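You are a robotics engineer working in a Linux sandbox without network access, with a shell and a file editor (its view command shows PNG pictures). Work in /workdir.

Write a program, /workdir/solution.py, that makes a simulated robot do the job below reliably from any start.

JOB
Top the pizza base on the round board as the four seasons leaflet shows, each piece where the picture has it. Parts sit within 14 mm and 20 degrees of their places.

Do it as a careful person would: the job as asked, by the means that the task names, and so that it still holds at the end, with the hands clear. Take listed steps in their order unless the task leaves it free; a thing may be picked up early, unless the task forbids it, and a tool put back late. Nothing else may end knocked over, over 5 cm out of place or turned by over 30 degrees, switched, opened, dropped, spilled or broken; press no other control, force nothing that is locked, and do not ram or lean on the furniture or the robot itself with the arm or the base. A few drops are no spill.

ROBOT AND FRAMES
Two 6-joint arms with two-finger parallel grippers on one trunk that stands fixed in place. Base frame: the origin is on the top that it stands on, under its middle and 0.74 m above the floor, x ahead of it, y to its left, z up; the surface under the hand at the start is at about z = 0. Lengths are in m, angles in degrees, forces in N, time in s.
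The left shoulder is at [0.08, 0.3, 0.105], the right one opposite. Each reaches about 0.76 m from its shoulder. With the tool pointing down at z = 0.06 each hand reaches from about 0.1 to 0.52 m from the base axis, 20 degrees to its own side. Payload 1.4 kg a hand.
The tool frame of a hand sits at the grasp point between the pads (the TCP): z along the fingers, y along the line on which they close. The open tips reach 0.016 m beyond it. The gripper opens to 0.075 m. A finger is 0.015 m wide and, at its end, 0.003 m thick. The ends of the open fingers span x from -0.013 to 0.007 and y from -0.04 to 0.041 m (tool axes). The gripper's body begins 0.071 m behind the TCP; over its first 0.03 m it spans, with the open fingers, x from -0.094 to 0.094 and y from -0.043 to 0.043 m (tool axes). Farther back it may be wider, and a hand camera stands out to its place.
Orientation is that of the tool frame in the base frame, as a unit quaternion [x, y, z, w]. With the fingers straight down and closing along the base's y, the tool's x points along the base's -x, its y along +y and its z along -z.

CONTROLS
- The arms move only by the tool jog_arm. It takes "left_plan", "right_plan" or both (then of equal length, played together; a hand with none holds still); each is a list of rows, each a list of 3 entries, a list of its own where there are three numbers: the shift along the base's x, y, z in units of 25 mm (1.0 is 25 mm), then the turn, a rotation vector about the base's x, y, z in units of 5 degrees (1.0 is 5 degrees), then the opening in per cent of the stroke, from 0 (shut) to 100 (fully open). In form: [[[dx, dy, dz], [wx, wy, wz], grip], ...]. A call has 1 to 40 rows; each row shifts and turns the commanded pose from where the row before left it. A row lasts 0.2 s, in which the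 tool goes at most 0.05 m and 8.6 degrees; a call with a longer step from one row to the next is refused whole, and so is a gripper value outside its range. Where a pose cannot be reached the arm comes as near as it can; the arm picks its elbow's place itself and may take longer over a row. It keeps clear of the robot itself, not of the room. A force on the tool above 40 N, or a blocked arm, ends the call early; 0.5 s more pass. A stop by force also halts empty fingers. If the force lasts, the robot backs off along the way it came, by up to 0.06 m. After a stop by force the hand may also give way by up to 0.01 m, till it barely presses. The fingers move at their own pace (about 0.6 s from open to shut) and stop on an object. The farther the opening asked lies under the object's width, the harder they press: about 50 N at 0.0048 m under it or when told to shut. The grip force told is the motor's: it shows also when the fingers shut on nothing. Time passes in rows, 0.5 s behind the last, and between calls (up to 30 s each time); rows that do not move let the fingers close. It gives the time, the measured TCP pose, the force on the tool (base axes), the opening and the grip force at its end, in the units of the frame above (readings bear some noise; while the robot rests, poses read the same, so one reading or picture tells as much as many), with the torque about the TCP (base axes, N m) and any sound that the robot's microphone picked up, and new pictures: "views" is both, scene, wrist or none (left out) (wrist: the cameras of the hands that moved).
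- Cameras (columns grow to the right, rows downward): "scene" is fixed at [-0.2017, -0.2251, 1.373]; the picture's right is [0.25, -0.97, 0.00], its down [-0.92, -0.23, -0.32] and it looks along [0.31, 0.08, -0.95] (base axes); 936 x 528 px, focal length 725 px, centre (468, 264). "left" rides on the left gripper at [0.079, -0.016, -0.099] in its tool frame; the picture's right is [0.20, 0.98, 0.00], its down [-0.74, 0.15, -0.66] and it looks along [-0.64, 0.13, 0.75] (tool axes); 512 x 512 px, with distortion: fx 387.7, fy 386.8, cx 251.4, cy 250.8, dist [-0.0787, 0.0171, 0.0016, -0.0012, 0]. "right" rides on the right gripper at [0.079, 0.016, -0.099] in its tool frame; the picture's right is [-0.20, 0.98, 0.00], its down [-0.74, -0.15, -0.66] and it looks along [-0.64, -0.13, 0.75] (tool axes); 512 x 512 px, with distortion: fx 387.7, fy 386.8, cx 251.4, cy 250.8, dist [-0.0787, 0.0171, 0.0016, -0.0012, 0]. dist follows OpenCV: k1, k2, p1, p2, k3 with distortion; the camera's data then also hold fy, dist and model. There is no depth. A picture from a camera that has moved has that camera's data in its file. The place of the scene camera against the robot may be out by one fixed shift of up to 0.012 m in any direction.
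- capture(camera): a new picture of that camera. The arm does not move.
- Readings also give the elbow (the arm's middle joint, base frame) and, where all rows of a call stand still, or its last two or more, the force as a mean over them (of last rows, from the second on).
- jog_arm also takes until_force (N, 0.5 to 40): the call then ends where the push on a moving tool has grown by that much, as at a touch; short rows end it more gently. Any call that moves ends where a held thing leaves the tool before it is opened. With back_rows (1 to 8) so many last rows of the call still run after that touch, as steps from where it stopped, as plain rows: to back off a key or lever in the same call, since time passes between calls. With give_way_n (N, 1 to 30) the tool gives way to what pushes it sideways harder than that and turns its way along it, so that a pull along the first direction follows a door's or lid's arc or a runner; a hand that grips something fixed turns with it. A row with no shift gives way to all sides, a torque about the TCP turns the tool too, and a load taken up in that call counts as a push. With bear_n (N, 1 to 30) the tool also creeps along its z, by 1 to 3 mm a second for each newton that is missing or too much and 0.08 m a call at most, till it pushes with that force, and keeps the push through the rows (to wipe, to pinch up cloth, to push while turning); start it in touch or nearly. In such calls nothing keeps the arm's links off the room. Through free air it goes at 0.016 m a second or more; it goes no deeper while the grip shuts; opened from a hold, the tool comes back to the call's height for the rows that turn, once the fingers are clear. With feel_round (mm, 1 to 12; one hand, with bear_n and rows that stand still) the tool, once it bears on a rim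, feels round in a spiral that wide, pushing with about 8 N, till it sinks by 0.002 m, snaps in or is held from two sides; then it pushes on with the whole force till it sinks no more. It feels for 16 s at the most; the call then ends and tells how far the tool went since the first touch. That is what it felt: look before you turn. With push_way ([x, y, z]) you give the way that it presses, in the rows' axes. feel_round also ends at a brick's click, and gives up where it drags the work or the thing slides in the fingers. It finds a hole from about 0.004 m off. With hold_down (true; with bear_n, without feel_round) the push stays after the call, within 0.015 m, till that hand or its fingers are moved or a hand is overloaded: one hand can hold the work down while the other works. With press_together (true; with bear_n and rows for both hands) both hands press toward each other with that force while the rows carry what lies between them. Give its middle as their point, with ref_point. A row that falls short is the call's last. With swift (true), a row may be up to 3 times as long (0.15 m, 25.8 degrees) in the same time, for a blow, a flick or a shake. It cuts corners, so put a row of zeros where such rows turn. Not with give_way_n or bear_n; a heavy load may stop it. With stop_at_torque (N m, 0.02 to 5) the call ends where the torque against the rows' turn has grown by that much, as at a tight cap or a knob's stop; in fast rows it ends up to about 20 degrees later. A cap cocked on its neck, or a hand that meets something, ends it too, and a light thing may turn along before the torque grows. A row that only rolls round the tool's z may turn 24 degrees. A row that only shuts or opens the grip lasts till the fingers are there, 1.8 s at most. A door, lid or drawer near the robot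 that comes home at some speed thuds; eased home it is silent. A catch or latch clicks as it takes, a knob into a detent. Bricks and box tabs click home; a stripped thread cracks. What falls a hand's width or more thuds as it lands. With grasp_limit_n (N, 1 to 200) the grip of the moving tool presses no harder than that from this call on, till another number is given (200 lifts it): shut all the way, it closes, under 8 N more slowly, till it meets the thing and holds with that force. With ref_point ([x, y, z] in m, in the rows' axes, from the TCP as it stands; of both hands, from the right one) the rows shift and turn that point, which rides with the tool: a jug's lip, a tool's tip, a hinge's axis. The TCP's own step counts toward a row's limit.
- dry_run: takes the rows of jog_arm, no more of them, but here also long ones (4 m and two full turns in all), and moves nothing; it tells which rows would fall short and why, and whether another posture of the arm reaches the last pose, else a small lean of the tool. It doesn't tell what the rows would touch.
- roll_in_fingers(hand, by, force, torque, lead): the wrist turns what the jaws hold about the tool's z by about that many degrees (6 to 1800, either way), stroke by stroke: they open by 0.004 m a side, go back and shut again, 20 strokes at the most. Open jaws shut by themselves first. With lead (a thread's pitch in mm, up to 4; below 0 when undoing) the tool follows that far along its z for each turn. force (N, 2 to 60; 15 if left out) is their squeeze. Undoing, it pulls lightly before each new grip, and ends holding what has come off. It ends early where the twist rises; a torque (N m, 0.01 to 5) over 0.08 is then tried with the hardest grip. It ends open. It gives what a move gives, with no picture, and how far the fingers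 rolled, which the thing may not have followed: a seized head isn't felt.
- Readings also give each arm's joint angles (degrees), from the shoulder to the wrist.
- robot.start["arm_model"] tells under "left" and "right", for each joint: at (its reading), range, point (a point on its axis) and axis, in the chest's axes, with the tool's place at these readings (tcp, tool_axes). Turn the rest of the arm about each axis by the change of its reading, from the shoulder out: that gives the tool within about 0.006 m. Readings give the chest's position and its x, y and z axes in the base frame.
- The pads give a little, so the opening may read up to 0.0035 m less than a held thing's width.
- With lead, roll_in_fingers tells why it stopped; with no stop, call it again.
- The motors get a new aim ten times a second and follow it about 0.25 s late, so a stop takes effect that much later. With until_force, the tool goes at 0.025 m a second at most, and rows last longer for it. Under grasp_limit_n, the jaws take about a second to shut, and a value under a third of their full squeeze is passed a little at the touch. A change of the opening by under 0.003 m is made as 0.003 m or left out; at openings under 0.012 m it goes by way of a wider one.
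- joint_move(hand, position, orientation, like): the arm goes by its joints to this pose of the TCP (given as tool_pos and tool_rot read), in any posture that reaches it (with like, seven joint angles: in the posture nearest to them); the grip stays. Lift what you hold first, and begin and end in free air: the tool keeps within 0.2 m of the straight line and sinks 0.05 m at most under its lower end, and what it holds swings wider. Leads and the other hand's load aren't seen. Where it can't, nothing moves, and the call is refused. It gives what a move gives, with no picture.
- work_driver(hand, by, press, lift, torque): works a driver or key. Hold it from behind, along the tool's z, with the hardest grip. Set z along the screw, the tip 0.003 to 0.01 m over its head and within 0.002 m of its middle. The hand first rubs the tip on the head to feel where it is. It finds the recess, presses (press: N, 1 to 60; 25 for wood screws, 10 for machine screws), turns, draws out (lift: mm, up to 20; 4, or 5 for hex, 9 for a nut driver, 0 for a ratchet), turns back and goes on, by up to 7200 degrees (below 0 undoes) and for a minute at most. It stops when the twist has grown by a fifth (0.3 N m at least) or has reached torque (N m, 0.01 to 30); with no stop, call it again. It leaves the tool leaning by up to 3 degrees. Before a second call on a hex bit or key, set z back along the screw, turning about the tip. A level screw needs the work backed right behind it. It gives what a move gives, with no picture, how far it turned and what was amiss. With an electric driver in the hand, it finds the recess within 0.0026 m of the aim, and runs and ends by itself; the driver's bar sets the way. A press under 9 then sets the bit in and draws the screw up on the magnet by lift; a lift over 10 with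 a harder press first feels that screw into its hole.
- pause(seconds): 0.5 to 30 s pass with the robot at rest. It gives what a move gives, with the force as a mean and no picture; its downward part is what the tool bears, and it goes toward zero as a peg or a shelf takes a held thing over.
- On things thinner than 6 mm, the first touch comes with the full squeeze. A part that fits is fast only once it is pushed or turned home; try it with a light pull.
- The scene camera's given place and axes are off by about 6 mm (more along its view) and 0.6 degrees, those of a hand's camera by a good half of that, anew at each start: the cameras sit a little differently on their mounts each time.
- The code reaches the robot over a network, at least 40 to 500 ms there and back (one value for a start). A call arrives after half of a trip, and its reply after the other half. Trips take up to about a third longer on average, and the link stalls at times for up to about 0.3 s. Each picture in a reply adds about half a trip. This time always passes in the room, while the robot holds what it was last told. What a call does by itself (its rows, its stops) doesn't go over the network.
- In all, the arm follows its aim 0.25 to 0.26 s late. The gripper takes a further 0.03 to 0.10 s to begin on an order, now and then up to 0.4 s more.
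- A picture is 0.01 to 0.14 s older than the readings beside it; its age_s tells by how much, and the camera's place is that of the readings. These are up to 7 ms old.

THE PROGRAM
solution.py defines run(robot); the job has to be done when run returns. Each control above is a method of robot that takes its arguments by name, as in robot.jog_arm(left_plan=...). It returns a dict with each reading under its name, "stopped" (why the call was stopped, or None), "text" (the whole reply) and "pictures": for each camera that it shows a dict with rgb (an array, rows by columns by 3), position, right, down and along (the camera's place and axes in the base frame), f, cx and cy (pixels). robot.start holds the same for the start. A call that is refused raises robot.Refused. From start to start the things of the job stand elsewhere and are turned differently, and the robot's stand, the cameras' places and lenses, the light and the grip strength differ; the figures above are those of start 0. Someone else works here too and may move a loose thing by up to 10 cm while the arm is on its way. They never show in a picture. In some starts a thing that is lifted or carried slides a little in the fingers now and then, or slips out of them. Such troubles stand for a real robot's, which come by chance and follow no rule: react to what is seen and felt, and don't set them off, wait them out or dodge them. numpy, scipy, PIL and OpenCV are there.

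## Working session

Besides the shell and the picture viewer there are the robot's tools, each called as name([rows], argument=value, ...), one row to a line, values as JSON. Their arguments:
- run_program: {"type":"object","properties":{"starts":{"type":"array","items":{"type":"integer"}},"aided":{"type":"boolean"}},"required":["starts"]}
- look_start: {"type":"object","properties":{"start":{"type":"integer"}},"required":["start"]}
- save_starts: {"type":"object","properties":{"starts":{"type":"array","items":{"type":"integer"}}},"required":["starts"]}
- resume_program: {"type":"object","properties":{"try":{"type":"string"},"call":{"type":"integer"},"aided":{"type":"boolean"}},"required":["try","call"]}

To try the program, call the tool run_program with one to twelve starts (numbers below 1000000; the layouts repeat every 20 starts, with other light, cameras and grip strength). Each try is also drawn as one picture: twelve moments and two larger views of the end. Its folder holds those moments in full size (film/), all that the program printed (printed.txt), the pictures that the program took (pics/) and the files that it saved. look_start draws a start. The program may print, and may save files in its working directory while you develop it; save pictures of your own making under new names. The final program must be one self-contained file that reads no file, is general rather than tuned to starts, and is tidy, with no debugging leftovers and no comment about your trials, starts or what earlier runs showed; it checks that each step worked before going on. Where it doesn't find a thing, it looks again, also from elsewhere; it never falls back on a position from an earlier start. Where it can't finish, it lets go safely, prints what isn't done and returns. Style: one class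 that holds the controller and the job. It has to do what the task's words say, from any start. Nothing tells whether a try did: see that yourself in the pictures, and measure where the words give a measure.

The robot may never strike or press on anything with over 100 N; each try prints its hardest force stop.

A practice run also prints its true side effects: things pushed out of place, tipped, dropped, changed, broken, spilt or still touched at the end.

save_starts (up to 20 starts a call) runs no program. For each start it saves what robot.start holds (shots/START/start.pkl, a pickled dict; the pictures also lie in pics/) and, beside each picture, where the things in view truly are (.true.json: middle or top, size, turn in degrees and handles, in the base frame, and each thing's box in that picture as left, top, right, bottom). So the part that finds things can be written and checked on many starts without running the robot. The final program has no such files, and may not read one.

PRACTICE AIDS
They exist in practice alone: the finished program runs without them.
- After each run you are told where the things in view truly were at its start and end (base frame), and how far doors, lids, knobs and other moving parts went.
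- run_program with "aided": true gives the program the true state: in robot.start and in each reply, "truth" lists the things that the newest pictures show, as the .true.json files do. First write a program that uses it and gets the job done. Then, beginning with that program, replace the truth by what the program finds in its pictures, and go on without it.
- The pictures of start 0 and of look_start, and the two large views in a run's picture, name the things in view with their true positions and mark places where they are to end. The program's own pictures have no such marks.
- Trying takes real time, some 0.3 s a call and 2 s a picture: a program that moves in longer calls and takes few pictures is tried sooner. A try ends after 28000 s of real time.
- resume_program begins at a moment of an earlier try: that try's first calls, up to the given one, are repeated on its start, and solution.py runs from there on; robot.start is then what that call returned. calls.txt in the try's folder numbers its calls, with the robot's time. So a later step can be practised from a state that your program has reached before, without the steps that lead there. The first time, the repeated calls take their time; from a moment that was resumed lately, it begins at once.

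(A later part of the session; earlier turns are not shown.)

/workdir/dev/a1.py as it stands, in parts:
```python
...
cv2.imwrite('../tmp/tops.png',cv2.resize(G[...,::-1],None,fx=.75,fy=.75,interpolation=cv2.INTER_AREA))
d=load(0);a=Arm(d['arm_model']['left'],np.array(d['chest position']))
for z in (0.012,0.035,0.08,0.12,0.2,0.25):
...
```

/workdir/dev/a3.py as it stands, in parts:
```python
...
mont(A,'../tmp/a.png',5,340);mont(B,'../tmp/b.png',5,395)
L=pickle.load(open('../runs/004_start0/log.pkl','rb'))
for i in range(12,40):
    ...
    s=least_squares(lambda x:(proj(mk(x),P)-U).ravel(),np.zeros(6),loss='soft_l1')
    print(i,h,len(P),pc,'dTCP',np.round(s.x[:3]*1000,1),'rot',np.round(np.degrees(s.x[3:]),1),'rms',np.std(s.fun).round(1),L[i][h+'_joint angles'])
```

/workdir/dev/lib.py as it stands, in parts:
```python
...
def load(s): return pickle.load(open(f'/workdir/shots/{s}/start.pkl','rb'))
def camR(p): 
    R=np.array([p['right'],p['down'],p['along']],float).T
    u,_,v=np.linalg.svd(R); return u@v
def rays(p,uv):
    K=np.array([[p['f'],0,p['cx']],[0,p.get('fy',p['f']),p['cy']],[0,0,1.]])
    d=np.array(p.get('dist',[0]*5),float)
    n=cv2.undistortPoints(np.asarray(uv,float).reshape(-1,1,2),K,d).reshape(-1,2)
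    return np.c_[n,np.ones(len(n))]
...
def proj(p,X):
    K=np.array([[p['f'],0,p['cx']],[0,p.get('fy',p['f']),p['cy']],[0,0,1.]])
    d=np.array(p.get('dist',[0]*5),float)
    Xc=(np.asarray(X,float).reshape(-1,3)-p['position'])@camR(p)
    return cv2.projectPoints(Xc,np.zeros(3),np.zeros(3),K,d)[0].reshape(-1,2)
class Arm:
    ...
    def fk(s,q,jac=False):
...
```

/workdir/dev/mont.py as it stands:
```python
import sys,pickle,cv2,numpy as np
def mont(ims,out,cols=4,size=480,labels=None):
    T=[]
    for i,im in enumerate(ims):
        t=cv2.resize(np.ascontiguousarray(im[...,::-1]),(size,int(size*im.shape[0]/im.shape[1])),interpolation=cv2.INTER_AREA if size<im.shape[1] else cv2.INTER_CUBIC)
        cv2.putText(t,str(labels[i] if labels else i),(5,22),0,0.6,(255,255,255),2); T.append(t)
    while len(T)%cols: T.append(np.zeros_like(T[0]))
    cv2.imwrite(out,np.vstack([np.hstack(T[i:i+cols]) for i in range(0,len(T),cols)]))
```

View /workdir/tmp/a.png

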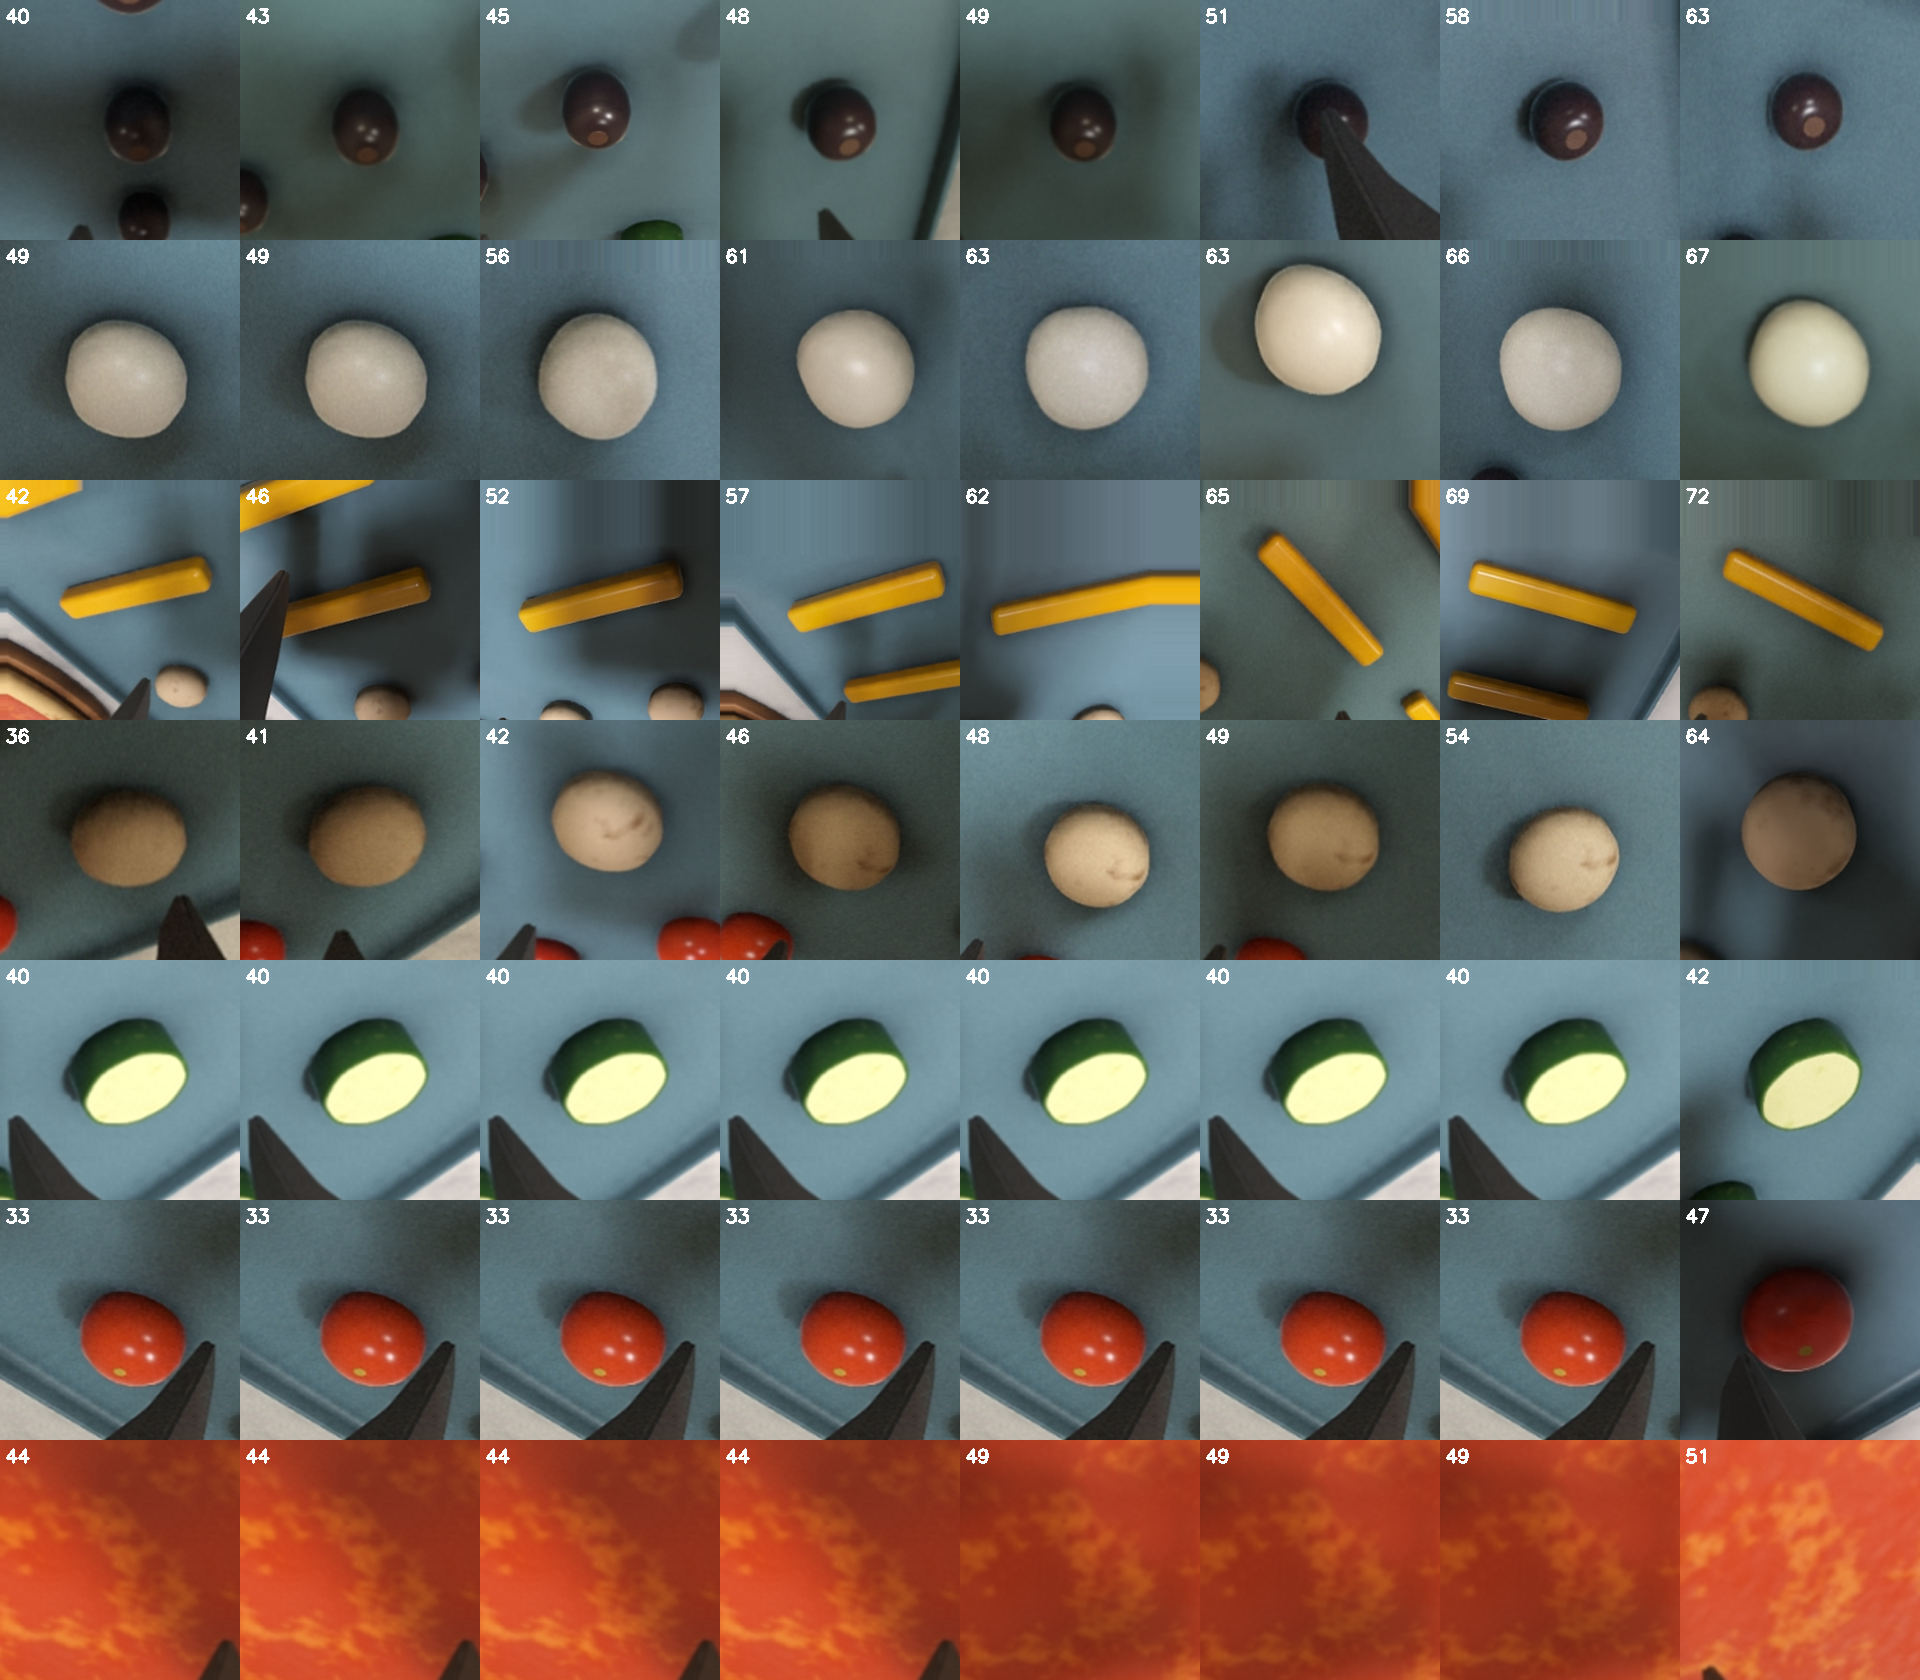

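```bash
cd /workdir/dev; cat > a5.py <<'EOF'
from lib import *
for s in (0,13,18,4):
    L=pickle.load(open(f'../runs/005_start{s}/log.pkl','rb'))
    seen={}
    for r in L:
        for t in r['truth']: seen[(t['name'],tuple(t['centre']))]=t
    for k,t in seen.items():
        if k[0][:4] not in ('yell','toma','cour','mush','blac'): print(s,t)
print('camera in tool')
for s in range(20):
    d=load(s)
    for h in('left',):
        p=d['pictures'][h];R=Rot.from_quat(d[h+'_tool_rot']).as_matrix()
        print(s,h,np.round(R.T@(p['position']-d[h+'_tool_pos']),4),np.round(R.T@p['along'],3),p['f'],p['cx'],p['cy'],p['dist'], proj(p,d[h+'_tool_pos']+np.array([[0,-.0375,.016],[0,.0375,.016]])@R.T).round(0).tolist())
EOF
python3 a5.py; python3 -c "
from mont import *
from lib import *
A=[load(s)['pictures'][h]['rgb'] for h in ('left','right') for s in range(20)]
I=[np.vstack([a[150:270,100:190],a[150:270,320:410]]) for a in A[:20]]+[np.vstack([a[160:280,105:195],a[150:270,325:415]]) for a in A[20:]]
mont(I,'../tmp/a.png',20,95)
"
```

```text
0 {'name': 'mozzarella ball', 'centre': [0.199, -0.42, 0.017], 'size': [0.036, 0.036, 0.025], 'yaw': -91.0, 'tilt': 0, 'foot_top_z': [0.004, 0.029]}
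13 {'name': 'mozzarella ball', 'centre': [0.246, -0.534, 0.017], 'size': [0.036, 0.036, 0.025], 'yaw': -76.0, 'tilt': 0, 'foot_top_z': [0.004, 0.029]}
18 {'name': 'mozzarella ball', 'centre': [0.261, -0.285, 0.017], 'size': [0.036, 0.036, 0.025], 'yaw': -84.0, 'tilt': 0, 'foot_top_z': [0.004, 0.029]}
18 {'name': 'topping tray', 'centre': [0.372, 0.4, 0.007], 'size': [0.26, 0.32, 0.014], 'yaw': -89.0, 'tilt': 0, 'foot_top_z': [0.0, 0.014]}
18 {'name': 'pizza base', 'centre': [0.39, 0.05, 0.02], 'size': [0.296, 0.296, 0.016], 'yaw': -90.0, 'tilt': 0, 'foot_top_z': [0.012, 0.028]}
4 {'name': 'mozzarella ball', 'centre': [0.25, -0.323, 0.017], 'size': [0.036, 0.036, 0.025], 'yaw': -76.0, 'tilt': 0, 'foot_top_z': [0.004, 0.029]}
camera in tool
0 left [ 0.079  -0.0163 -0.1006] [-0.642  0.133  0.755] 387.7 251.4 250.8 [-0.0787  0.0171  0.0016 -0.0012  0.    ] [[147.0, 191.0], [348.0, 225.0]]
1 left [ 0.0787 -0.0162 -0.1004] [-0.643  0.134  0.754] 387.7 251.4 250.8 [-0.0787  0.0171  0.0016 -0.0012  0.    ] [[147.0, 190.0], [348.0, 224.0]]
2 left [ 0.0788 -0.0157 -0.1007] [-0.643  0.132  0.754] 387.7 251.4 250.8 [-0.0787  0.0171  0.0016 -0.0012  0.    ] [[146.0, 190.0], [347.0, 224.0]]
3 left [ 0.0787 -0.016  -0.1003] [-0.644  0.131  0.754] 387.7 251.4 250.8 [-0.0787  0.0171  0.0016 -0.0012  0.    ] [[147.0, 190.0], [349.0, 224.0]]
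4 left [ 0.0792 -0.0167 -0.1006] [-0.643  0.133  0.754] 387.7 251.4 250.8 [-0.0787  0.0171  0.0016 -0.0012  0.    ] [[149.0, 191.0], [349.0, 225.0]]
5 left [ 0.079  -0.0164 -0.1006] [-0.643  0.134  0.754] 387.7 251.4 250.8 [-0.0787  0.0171  0.0016 -0.0012  0.    ] [[147.0, 190.0], [348.0, 224.0]]
6 left [ 0.0789 -0.0164 -0.1005] [-0.641  0.134  0.756] 387.7 251.4 250.8 [-0.0787  0.0171  0.0016 -0.0012  0.    ] [[147.0, 191.0], [348.0, 225.0]]
7 left [ 0.079  -0.0168 -0.1005] [-0.642  0.134  0.755] 387.7 251.4 250.8 [-0.0787  0.0171  0.0016 -0.0012  0.    ] [[148.0, 191.0], [349.0, 225.0]]
8 left [ 0.0791 -0.0164 -0.1004] [-0.641  0.135  0.755] 387.7 251.4 250.8 [-0.0787  0.0171  0.0016 -0.0012  0.    ] [[147.0, 192.0], [348.0, 226.0]]
9 left [ 0.0796 -0.0168 -0.0999] [-0.643  0.134  0.754] 387.7 251.4 250.8 [-0.0787  0.0171  0.0016 -0.0012  0.    ] [[148.0, 193.0], [349.0, 227.0]]
10 left [ 0.0791 -0.0168 -0.1005] [-0.644  0.132  0.753] 387.7 251.4 250.8 [-0.0787  0.0171  0.0016 -0.0012  0.    ] [[149.0, 190.0], [350.0, 224.0]]
11 left [ 0.0785 -0.0164 -0.1002] [-0.643  0.133  0.755] 387.7 251.4 250.8 [-0.0787  0.0171  0.0016 -0.0012  0.    ] [[148.0, 190.0], [349.0, 224.0]]
12 left [ 0.0788 -0.0163 -0.1006] [-0.642  0.136  0.755] 387.7 251.4 250.8 [-0.0787  0.0171  0.0016 -0.0012  0.    ] [[146.0, 190.0], [347.0, 224.0]]
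13 left [ 0.0787 -0.0163 -0.1007] [-0.643  0.134  0.754] 387.7 251.4 250.8 [-0.0787  0.0171  0.0016 -0.0012  0.    ] [[147.0, 190.0], [348.0, 224.0]]
14 left [ 0.0786 -0.0164 -0.1001] [-0.644  0.132  0.753] 387.7 251.4 250.8 [-0.0787  0.0171  0.0016 -0.0012  0.    ] [[148.0, 190.0], [350.0, 224.0]]
15 left [ 0.0786 -0.0163 -0.1006] [-0.642  0.133  0.755] 387.7 251.4 250.8 [-0.0787  0.0171  0.0016 -0.0012  0.    ] [[147.0, 190.0], [348.0, 224.0]]
16 left [ 0.0792 -0.016  -0.1004] [-0.643  0.134  0.754] 387.7 251.4 250.8 [-0.0787  0.0171  0.0016 -0.0012  0.    ] [[146.0, 190.0], [347.0, 225.0]]
17 left [ 0.0791 -0.017  -0.1004] [-0.642  0.133  0.755] 387.7 251.4 250.8 [-0.0787  0.0171  0.0016 -0.0012  0.    ] [[149.0, 192.0], [350.0, 226.0]]
18 left [ 0.0787 -0.0165 -0.1006] [-0.643  0.134  0.754] 387.7 251.4 250.8 [-0.0787  0.0171  0.0016 -0.0012  0.    ] [[147.0, 190.0], [348.0, 224.0]]
19 left [ 0.0791 -0.0163 -0.1006] [-0.642  0.135  0.755] 387.7 251.4 250.8 [-0.0787  0.0171  0.0016 -0.0012  0.    ] [[146.0, 191.0], [347.0, 225.0]]
```

View /workdir/tmp/a.png

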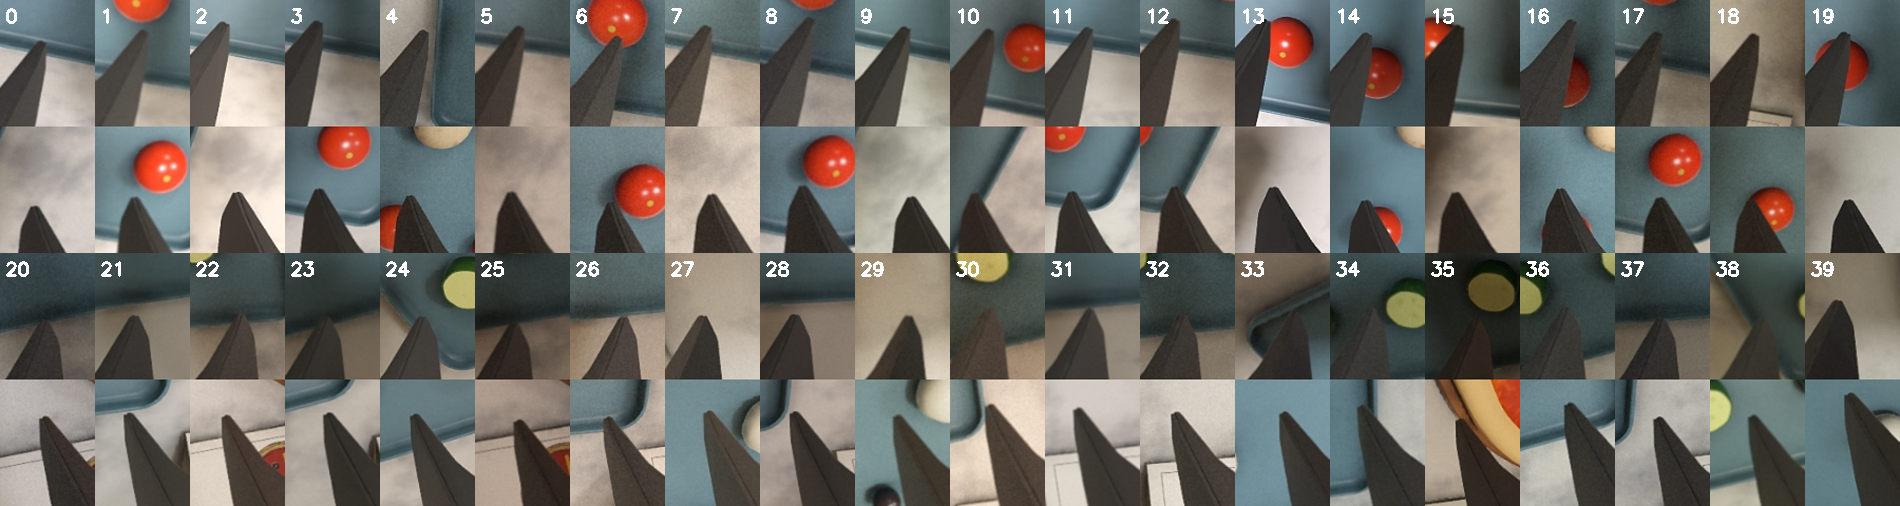

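```bash
cd /workdir/dev; cat > a6.py <<'EOF'
from lib import *
import sys
PZ={0:(.34,-.105),13:(.385,-.15),18:(.39,.05),4:(.39,.05)}
def fingermask(h):
    m=np.ones((512,512),np.uint8)
    P=[np.array([(125,165),(165,165),(135,350),(115,460),(0,460),(0,300),(85,230)]),np.array([(335,200),(375,200),(415,270),(512,380),(512,460),(310,460),(320,250)])]
    for p in P:
        if h=='right': p=np.c_[503-p[:,0],p[:,1]]
        cv2.fillPoly(m,[p],0)
    m[420:]=0
    return m
sift=cv2.SIFT_create(contrastThreshold=0.02)
def feats(p,h,C):
    g=np.linspace(.17,-.17,486);X,Y=np.meshgrid(g+C[0],g+C[1],indexing='ij')
    P=np.c_[X.ravel(),Y.ravel(),np.full(X.size,0.022)]
    Xc=(P-p['position'])@camR(p);ok=(Xc[:,2]>0.02)&(np.hypot(Xc[:,0],Xc[:,1])<1.05*Xc[:,2])
    n=Xc[:,:2]/Xc[:,2:];r2=(n**2).sum(1,keepdims=True);k=p['dist']
    nd=n*(1+k[0]*r2+k[1]*r2**2)+np.c_[2*k[2]*n[:,0]*n[:,1]+k[3]*(r2[:,0]+2*n[:,0]**2),k[2]*(r2[:,0]+2*n[:,1]**2)+2*k[3]*n[:,0]*n[:,1]]
    uv=nd*[p['f'],p['fy']]+[p['cx'],p['cy']];uv[~ok]=-10
    uv=uv.reshape(*X.shape,2).astype(np.float32)
    im=cv2.GaussianBlur(p['rgb'].astype(np.float32),(0,0),0.8)
    f=(im[...,1]-im[...,2])/(im[...,0]-im[...,2]+5)
    sm=((im[...,0]>1.45*im[...,1])&(f<0.5)&(im[...,0]>50)).astype(np.uint8)&fingermask(h)
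    F=cv2.remap(f,uv[...,0],uv[...,1],cv2.INTER_LINEAR);M=cv2.remap(sm,uv[...,0],uv[...,1],cv2.INTER_NEAREST)
    M=cv2.morphologyEx(M,cv2.MORPH_CLOSE,np.ones((5,5)));M=cv2.erode(M,np.ones((9,9)))
    n,l,st,c=cv2.connectedComponentsWithStats(M)
    if n<2: return None
    M=(l==1+st[1:,4].argmax()).astype(np.uint8)
    w=M.astype(np.float32);lo=cv2.GaussianBlur(F*w,(0,0),14)/(cv2.GaussianBlur(w,(0,0),14)+1e-6)
    I=np.clip(128+(F-lo)*w*600,0,255).astype(np.uint8)
    kp,de=sift.detectAndCompute(I,cv2.erode(M,np.ones((7,7))))
    if len(kp)<10: return None
    xy=np.array([k.pt for k in kp],np.float32)
    U=np.c_[cv2.remap(uv[...,0],xy[:,:1],xy[:,1:],1),cv2.remap(uv[...,1],xy[:,:1],xy[:,1:],1)]
    return xy,de,U,I
if __name__=='__main__':
  from mont import mont
  for s in (0,13,18,4):
    L=pickle.load(open(f'../runs/005_start{s}/log.pkl','rb'))
    V=[]
    for i,r in enumerate(L[1:],1):
        h=r['cmd'][0];p=r['pictures'][h]
        v=dict(i=i,h=h,p={k:x for k,x in p.items() if k!='rgb'},q=np.radians(np.array(r[h+'_joint angles'])[[0,1,3,4,5,6]]),tcp=np.array(r[h+'_tool_pos']),R=Rot.from_quat(r[h+'_tool_rot']).as_matrix())
        v['f']=feats(p,h,PZ[s]) if (22<=i<=41 or 64<=i<=83) else None
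        im=cv2.GaussianBlur(p['rgb'],(0,0),1).astype(int);fm=fingermask(h)
        m=((im[...,0]-im[...,2])>0.12*im[...,0]+6)
        if h=='right': m=(m&(im[...,1]>70))|((im[...,0]-im[...,1]>2)&(im[...,0]>=im[...,2]-3))
        m=cv2.morphologyEx(m.astype(np.uint8),cv2.MORPH_CLOSE,np.ones((5,5)))&fm
        n,l,st,c=cv2.connectedComponentsWithStats(m);edge=cv2.dilate(1-fm,np.ones((3,3)));edge[[0,-1]]=1;edge[:,[0,-1]]=1
        bad=set(np.unique(l[edge>0]));P=[];U=[]
        T=[t for t in L[0]['truth']]
        if h=='right':
            o=[np.array(t['centre']) for t in T if t['name'][0]=='b']
            if s==0: T+=[dict(name='b',centre=o[0]*2-o[1])]
            else: T+=[dict(name='b',centre=o[1]*2-o[0])]
        for t in T:
            x=np.array(t['centre'],float);z=(x-p['position'])@p['along']
            if t['name'][0]=='c': x+=[0,0,.007]
            if t['name'][0] in 't' : x-=[0,0,.002]
            if z<0.05 or z>0.35:continue
            u=proj(p,x)[0]
            if not(0<u[0]<512 and 0<u[1]<512):continue
            k=np.argmin(np.linalg.norm(c-u,axis=1)+1e3*(st[:,4]<150))
            if np.linalg.norm(c[k]-u)>40 or k in bad: continue
            hull=cv2.convexHull(np.argwhere(l==k)[:,::-1].astype(np.int32));mo=cv2.moments(hull)
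            if st[k,4]/mo['m00']<0.93 or t['name'][0]=='y':continue
            P.append(x);U.append([mo['m10']/mo['m00'],mo['m01']/mo['m00']])
        v['P']=np.array(P);v['U']=np.array(U);V.append(v)
    F=[v for v in V if v['f']];bf=cv2.BFMatcher();M=[]
    for a in range(len(F)):
        for b in range(a+1,len(F)):
            mm=[x for x,y in bf.knnMatch(F[a]['f'][1],F[b]['f'][1],2) if x.distance<0.75*y.distance]
            if len(mm)<15: continue
            ia=np.array([x.queryIdx for x in mm]);ib=np.array([x.trainIdx for x in mm])
            H,inl=cv2.findHomography(F[a]['f'][0][ia],F[b]['f'][0][ib],cv2.RANSAC,1.5);inl=inl.ravel()>0
            if inl.sum()>=15: M.append((F[a]['i']-1,F[b]['i']-1,F[a]['f'][2][ia[inl]],F[b]['f'][2][ib[inl]]))
    print(s,len(F),len(M),np.median([len(m[2]) for m in M]),sum(len(v['P']) for v in V))
    if s==13: mont([v['f'][3] [...,None].repeat(3,2) for v in F[::4]],'../tmp/a.png',5,380)
    for v in V: v['f']=v['f'] is not None
    pickle.dump((V,M,L[0]['arm_model'],L[0]['chest position']),open(f'../tmp/ba{s}.pkl','wb'))
EOF
time python3 a6.py
```

```text
0 40 779 151.0 141
13 40 780 131.0 137
18 40 777 105.0 127
4 40 780 137.0 131
real	0m27.886s
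user	0m49.837s
sys	0m1.893s
```

View /workdir/tmp/a.png

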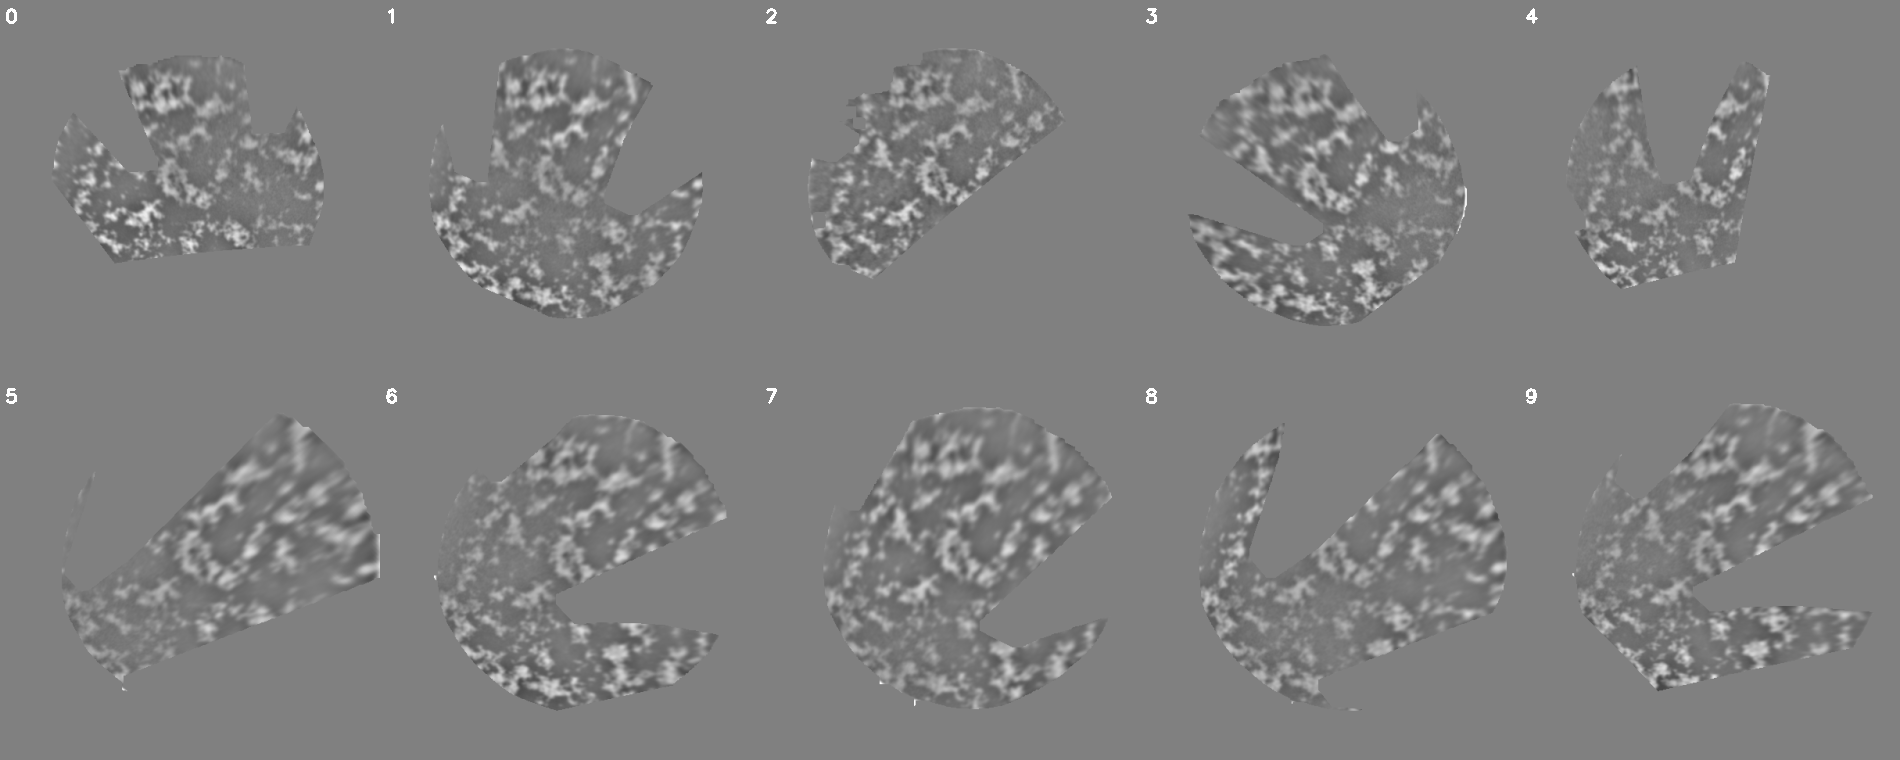

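```bash
cd /workdir/dev; cat > a7.py <<'EOF'
from lib import *
import sys
from scipy.sparse import lil_matrix
np.set_printoptions(linewidth=200,suppress=True,precision=2)
rng=np.random.default_rng(0)
def rod(v): return cv2.Rodrigues(np.asarray(v,float))[0]
for s in (0,13,18,4):
    V,M,am,ch=pickle.load(open(f'../tmp/ba{s}.pkl','rb'))
    A={h:Arm(am[h],np.array(ch)) for h in am}
    # free poses for pizza views
    M=[m for m in M if rng.random()<0.25]
    M=[(a,b,rays(V[a]['p'],ua[k]),rays(V[b]['p'],ub[k])) for a,b,ua,ub in M for k in [rng.permutation(len(ua))[:30]]]
    for v in V:
        v['Rc']=camR(v['p']);v['o']=np.array(v['p']['position']);v['J']=A[v['h']].fk(v['q'],True)[2]
        if len(v['P']): v['n']=rays(v['p'],v['U'])
        p,R=A[v['h']].fk(v['q']);v['fkerr']=np.r_[(p-v['tcp'])*1e3,np.degrees(cv2.Rodrigues(R@v['R'].T)[0].ravel())]
    if s==0: print('fk err',np.abs([v['fkerr'] for v in V]).max(0))
    def lin(v):
        J=v['J'];d=v['o']-v['tcp'];R=v['R']
        # twist about TCP per parameter
        g=J[2]  # lever of gravity at tcp
        cols=[J,np.r_[R,np.zeros((3,3))],np.r_[np.zeros((3,3)),R],J*(-g*10)]
        return np.hstack(cols)
    for v in V: v['B']=lin(v)
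    NP=18;sig=np.r_[[.05]*6,[.005]*3,[.05]*3,[.02]*6]
    for variant in ('tool','joint','joint+sag'):
        sg=sig.copy()
        if variant=='tool': sg[:6]=1e-6;sg[12:]=1e-6;sg[6:9]=.02
        if variant=='joint': sg[12:]=1e-6;sg[9:12]=.007
        if variant=='joint+sag': sg[9:12]=.007
        def poses(x):
            out=[]
            for i,v in enumerate(V):
                th=x[:NP] if v['h']=='left' else x[NP:2*NP]
                t=v['B']@(th*sg)+x[2*NP+1+6*i:2*NP+7+6*i]*[.002,.002,.002,.01,.01,.01];E=rod(t[3:])
                out.append((v['tcp']+t[:3]+E@(v['o']-v['tcp']),E@v['Rc']))
            return out
        def res(x):
            P=poses(x);zs=.022+x[2*NP]*.01;r=[x]
            for a,b,na,nb in M:
                d=na@P[a][1].T;X=P[a][0]+d*((zs-P[a][0][2])/d[:,2])[:,None];c=(X-P[b][0])@P[b][1]
                r.append(((c[:,:2]/c[:,2:]-nb[:,:2])*387/2).ravel())
            for v,(o,R) in zip(V,P):
                if len(v['P']): c=(v['P']-o)@R;r.append(((c[:,:2]/c[:,2:]-v['n'][:,:2])*387/1.5).ravel())
            return np.concatenate(r)
        n=2*NP+1+6*len(V);x=np.zeros(n);S=lil_matrix((len(res(x)),n),dtype=int);S[np.arange(n),np.arange(n)]=1;k=n
        def blk(k0,k1,i): S[k0:k1,2*NP+1+6*i:2*NP+7+6*i]=1
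        for a,b,na,nb in M: blk(k,k+2*len(na),a);blk(k,k+2*len(na),b);S[k:k+2*len(na),:2*NP+1]=1;k+=2*len(na)
        for i,v in enumerate(V):
            if len(v['P']): blk(k,k+2*len(v['P']),i);S[k:k+2*len(v['P']),:2*NP+1]=1;k+=2*len(v['P'])
        from scipy.optimize._numdiff import approx_derivative,group_columns
        S=S.tocsr();gr=group_columns(S)
        for it in range(7):
            r=res(x);J=approx_derivative(res,x,method='2-point',sparsity=(S,gr),abs_step=1e-4).toarray()
            w=np.ones(len(r));w[n:]=1/np.sqrt(1+(r[n:]/(1.5 if it>2 else 20))**2)
            J*=w[:,None];x=x-np.linalg.solve(J.T@J,J.T@(r*w))
        e=x[2*NP+1:].reshape(-1,6)*[2,2,2,.573,.573,.573];f=np.array([v['f'] for v in V]);lt=np.array([len(v['P'])>=4 and v['h']=='left' for v in V])
        print(s,variant,'zs',round(.022+x[2*NP]*.01,4),'px',np.median(np.abs(r[n:])).round(2)*2,'pizza rms',np.sqrt((e[f]**2).mean(0)),'tray',np.sqrt((e[lt]**2).mean(0)))
        for k in (0,1):
            th=x[k*NP:(k+1)*NP]*sg;print('    ',np.degrees(th[:6]),th[6:9]*1e3,np.degrees(th[9:12]),np.degrees(th[12:]))
    pickle.dump((V,poses(x),e),open(f'../tmp/poses{s}.pkl','wb'))
EOF
time python3 a7.py
```

```text
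fk err [0.52 0.5  0.69 0.17 0.17 0.19]
0 tool zs 0.0194 px 0.26 pizza rms [2.64 1.41 1.42 0.38 0.68 0.13] tray [2.03 2.71 2.34 0.52 0.55 0.18]
     [ 0. -0. -0. -0. -0.  0.] [ 1.22 -7.7  -1.37] [ 0.39 -2.46 -1.84] [ 0.  0. -0. -0. -0. -0.]
     [-0. -0. -0. -0.  0.  0.] [ 0.45 -0.14  3.3 ] [0.84 0.17 3.04] [ 0. -0. -0.  0.  0. -0.]
0 joint zs 0.0182 px 0.26 pizza rms [1.02 1.13 1.   0.19 0.2  0.14] tray [0.78 1.68 1.74 0.19 0.2  0.22]
     [ 0.71  0.55 -0.66 -1.94 -0.62  2.42] [10.55 -1.23 -2.69] [-0.37 -0.46 -0.04] [ 0.  0. -0. -0.  0. -0.]
     [ 0.04 -0.45  0.82 -0.62  0.91  3.1 ] [ 0.94 -1.01  1.53] [0.02 0.28 0.07] [ 0. -0.  0.  0.  0. -0.]
0 joint+sag zs 0.0173 px 0.26 pizza rms [0.94 1.12 0.65 0.21 0.17 0.13] tray [0.78 1.46 1.   0.13 0.12 0.2 ]
     [ 0.73 -1.59  2.47 -2.78 -0.57  2.42] [10.03 -1.15 -2.53] [-0.32 -0.16 -0.04] [ 0.    0.39 -0.76  0.45  1.15 -0.01]
     [ 0.05 -0.44  0.47 -0.52  0.9   3.11] [ 1.28 -1.05  2.28] [0.03 0.25 0.07] [ 0.    0.03  0.08  0.07  0.11 -0.01]
13 tool zs 0.021 px 0.22 pizza rms [0.91 0.79 1.43 0.38 0.27 0.17] tray [1.17 1.62 1.24 0.35 0.21 0.18]
     [-0.  0.  0.  0. -0.  0.] [-2.39  3.7   5.45] [-0.26  1.21 -1.81] [0. 0. 0. 0. 0. 0.]
     [-0. -0. -0. -0.  0.  0.] [ 5.51 -4.21 -5.6 ] [ 0.43 -0.35  1.67] [ 0. -0. -0.  0.  0.  0.]
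13 joint zs 0.0183 px 0.22 pizza rms [0.66 0.68 0.93 0.17 0.13 0.17] tray [0.42 0.86 0.8  0.14 0.15 0.15]
     [-0.32  1.65 -1.19  1.46 -0.2   1.39] [-4.26  4.26  1.04] [-0.31 -0.31 -0.05] [ 0.  0.  0.  0.  0. -0.]
     [ 0.07 -0.82  1.25 -1.24  0.45  1.74] [ 4.92 -4.4  -5.2 ] [0.08 0.29 0.06] [0. 0. 0. 0. 0. 0.]
13 joint+sag zs 0.0179 px 0.22 pizza rms [0.61 0.66 0.92 0.17 0.1  0.17] tray [0.42 0.81 0.76 0.11 0.14 0.13]
     [-0.33  0.62 -1.06  1.33 -0.21  1.34] [-4.37  4.32  3.17] [-0.31 -0.12 -0.05] [ 0.    0.15  0.06  0.24  0.5  -0.01]
     [ 0.05 -1.04  1.38 -1.12  0.44  1.75] [ 5.13 -4.25 -4.22] [0.1  0.32 0.05] [ 0.    0.06 -0.11  0.29  0.48  0.01]
18 tool zs 0.0194 px 0.26 pizza rms [1.1  0.78 0.84 0.27 0.23 0.14] tray [1.08 1.35 0.86 0.21 0.38 0.34]
     [ 0. -0. -0. -0. -0. -0.] [ 0.85 -1.95  0.58] [ 0.82 -1.13  0.41] [ 0.  0. -0.  0. -0. -0.]
     [-0.  0. -0. -0.  0.  0.] [ 3.94 -0.05 -0.39] [ 0.62 -0.47  0.42] [ 0.  0. -0.  0.  0.  0.]
18 joint zs 0.0193 px 0.26 pizza rms [0.86 0.77 0.86 0.26 0.1  0.13] tray [0.21 0.3  0.68 0.17 0.17 0.25]
     [-0.2  -0.16  0.13 -0.64 -0.94 -0.6 ] [ 2.66 -0.5   0.58] [-0.04 -0.51  0.01] [ 0.  0. -0.  0.  0. -0.]
     [ 0.03 -0.04  0.6  -0.74  0.16  0.42] [ 3.99 -0.39 -2.83] [ 0.43 -0.25  0.01] [0. 0. 0. 0. 0. 0.]
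18 joint+sag zs 0.0184 px 0.26 pizza rms [0.94 0.93 0.74 0.26 0.13 0.13] tray [0.22 0.37 0.92 0.19 0.2  0.27]
     [-0.21 -1.13  0.95 -0.72 -0.95 -0.62] [ 2.64 -0.5   1.59] [-0.05 -0.36  0.02] [ 0.    0.25 -0.26  0.42  0.37 -0.  ]
     [ 0.04 -2.57  2.1  -1.39  0.19  0.41] [ 3.34 -0.26 -1.03] [0.46 0.12 0.01] [ 0.    0.42 -0.16  0.13  0.22  0.01]
4 tool zs 0.0198 px 0.26 pizza rms [1.58 1.72 1.61 1.26 0.65 0.2 ] tray [0.66 1.54 1.31 0.64 0.5  0.04]
     [ 0.  0.  0.  0. -0.  0.] [ 3.16 -2.22 -4.65] [ 2.61  2.76 -1.4 ] [0. 0. 0. 0. 0. 0.]
     [ 0. -0. -0. -0.  0. -0.] [ 3.08  1.46 -4.16] [ 0.63 -3.37 -2.94] [ 0. -0. -0. -0.  0. -0.]
4 joint zs 0.0208 px 0.24 pizza rms [1.12 1.04 1.48 0.22 0.17 0.21] tray [1.24 0.48 0.15 0.12 0.11 0.15]
     [-1.73  1.61 -1.66  2.76 -3.4  -0.  ] [ 1.2   0.01 -7.73] [-0.11  0.4   0.  ] [ 0. -0.  0.  0.  0. -0.]
     [ 0.97 -1.54  1.53 -2.82  0.78 -2.23] [ 6.8   0.8  -3.37] [ 0.25 -0.75 -0.04] [ 0.  0. -0. -0.  0. -0.]
4 joint+sag zs 0.0201 px 0.24 pizza rms [1.05 1.27 0.95 0.25 0.19 0.2 ] tray [0.79 0.34 0.07 0.11 0.07 0.12]
     [-1.65  2.53 -3.51  3.38 -3.37  0.04] [ 2.36  0.19 -5.41] [-0.09  0.35 -0.  ] [ 0.   -0.19  0.38  0.2   0.91 -0.01]
     [ 1.03 -5.2   5.17 -3.95  0.91 -2.14] [ 5.55  0.72 -2.05] [ 0.18 -0.21 -0.04] [ 0.    0.65 -0.74  0.54  0.58 -0.  ]
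real	0m35.452s
user	0m46.034s
sys	0m1.523s
```

```bash
cd /workdir/dev; cat > a8.py <<'EOF'
from lib import *
L=pickle.load(open('../runs/004_start0/log.pkl','rb'))
I=[]
for i in (35,36,38):
    im=(255*(L[i]['pictures']['left']['rgb'][150:]/255.)**0.6).astype(np.uint8)
    im=cv2.resize(im,None,fx=1.9,fy=1.9,interpolation=cv2.INTER_CUBIC)
    for u in range(0,512,50): cv2.line(im,(int(u*1.9),0),(int(u*1.9),8),(255,0,0));cv2.putText(im,str(u),(int(u*1.9),20),0,.4,(255,0,0))
    for v in range(150,512,50): cv2.line(im,(0,int((v-150)*1.9)),(8,int((v-150)*1.9)),(255,0,0));cv2.putText(im,str(v),(10,int((v-150)*1.9)+4),0,.4,(255,0,0))
    I.append(im);print(L[i]['left_finger_gap'])
L=pickle.load(open('../runs/005_start13/log.pkl','rb'))
im=(255*(L[30]['pictures']['right']['rgb'][150:]/255.)**0.6).astype(np.uint8);I.append(cv2.resize(im,None,fx=1.9,fy=1.9,interpolation=cv2.INTER_CUBIC))
cv2.imwrite('../tmp/a.png',np.vstack([np.hstack(I[:2]),np.hstack(I[2:])])[...,::-1])
EOF
python3 a8.py; python3 -c "import cv2,scipy,numpy;print(cv2.__version__,scipy.__version__,numpy.__version__)"
```

```text
0.0751
0.0451
0.0
4.12.0 1.16.1 2.3.5
```

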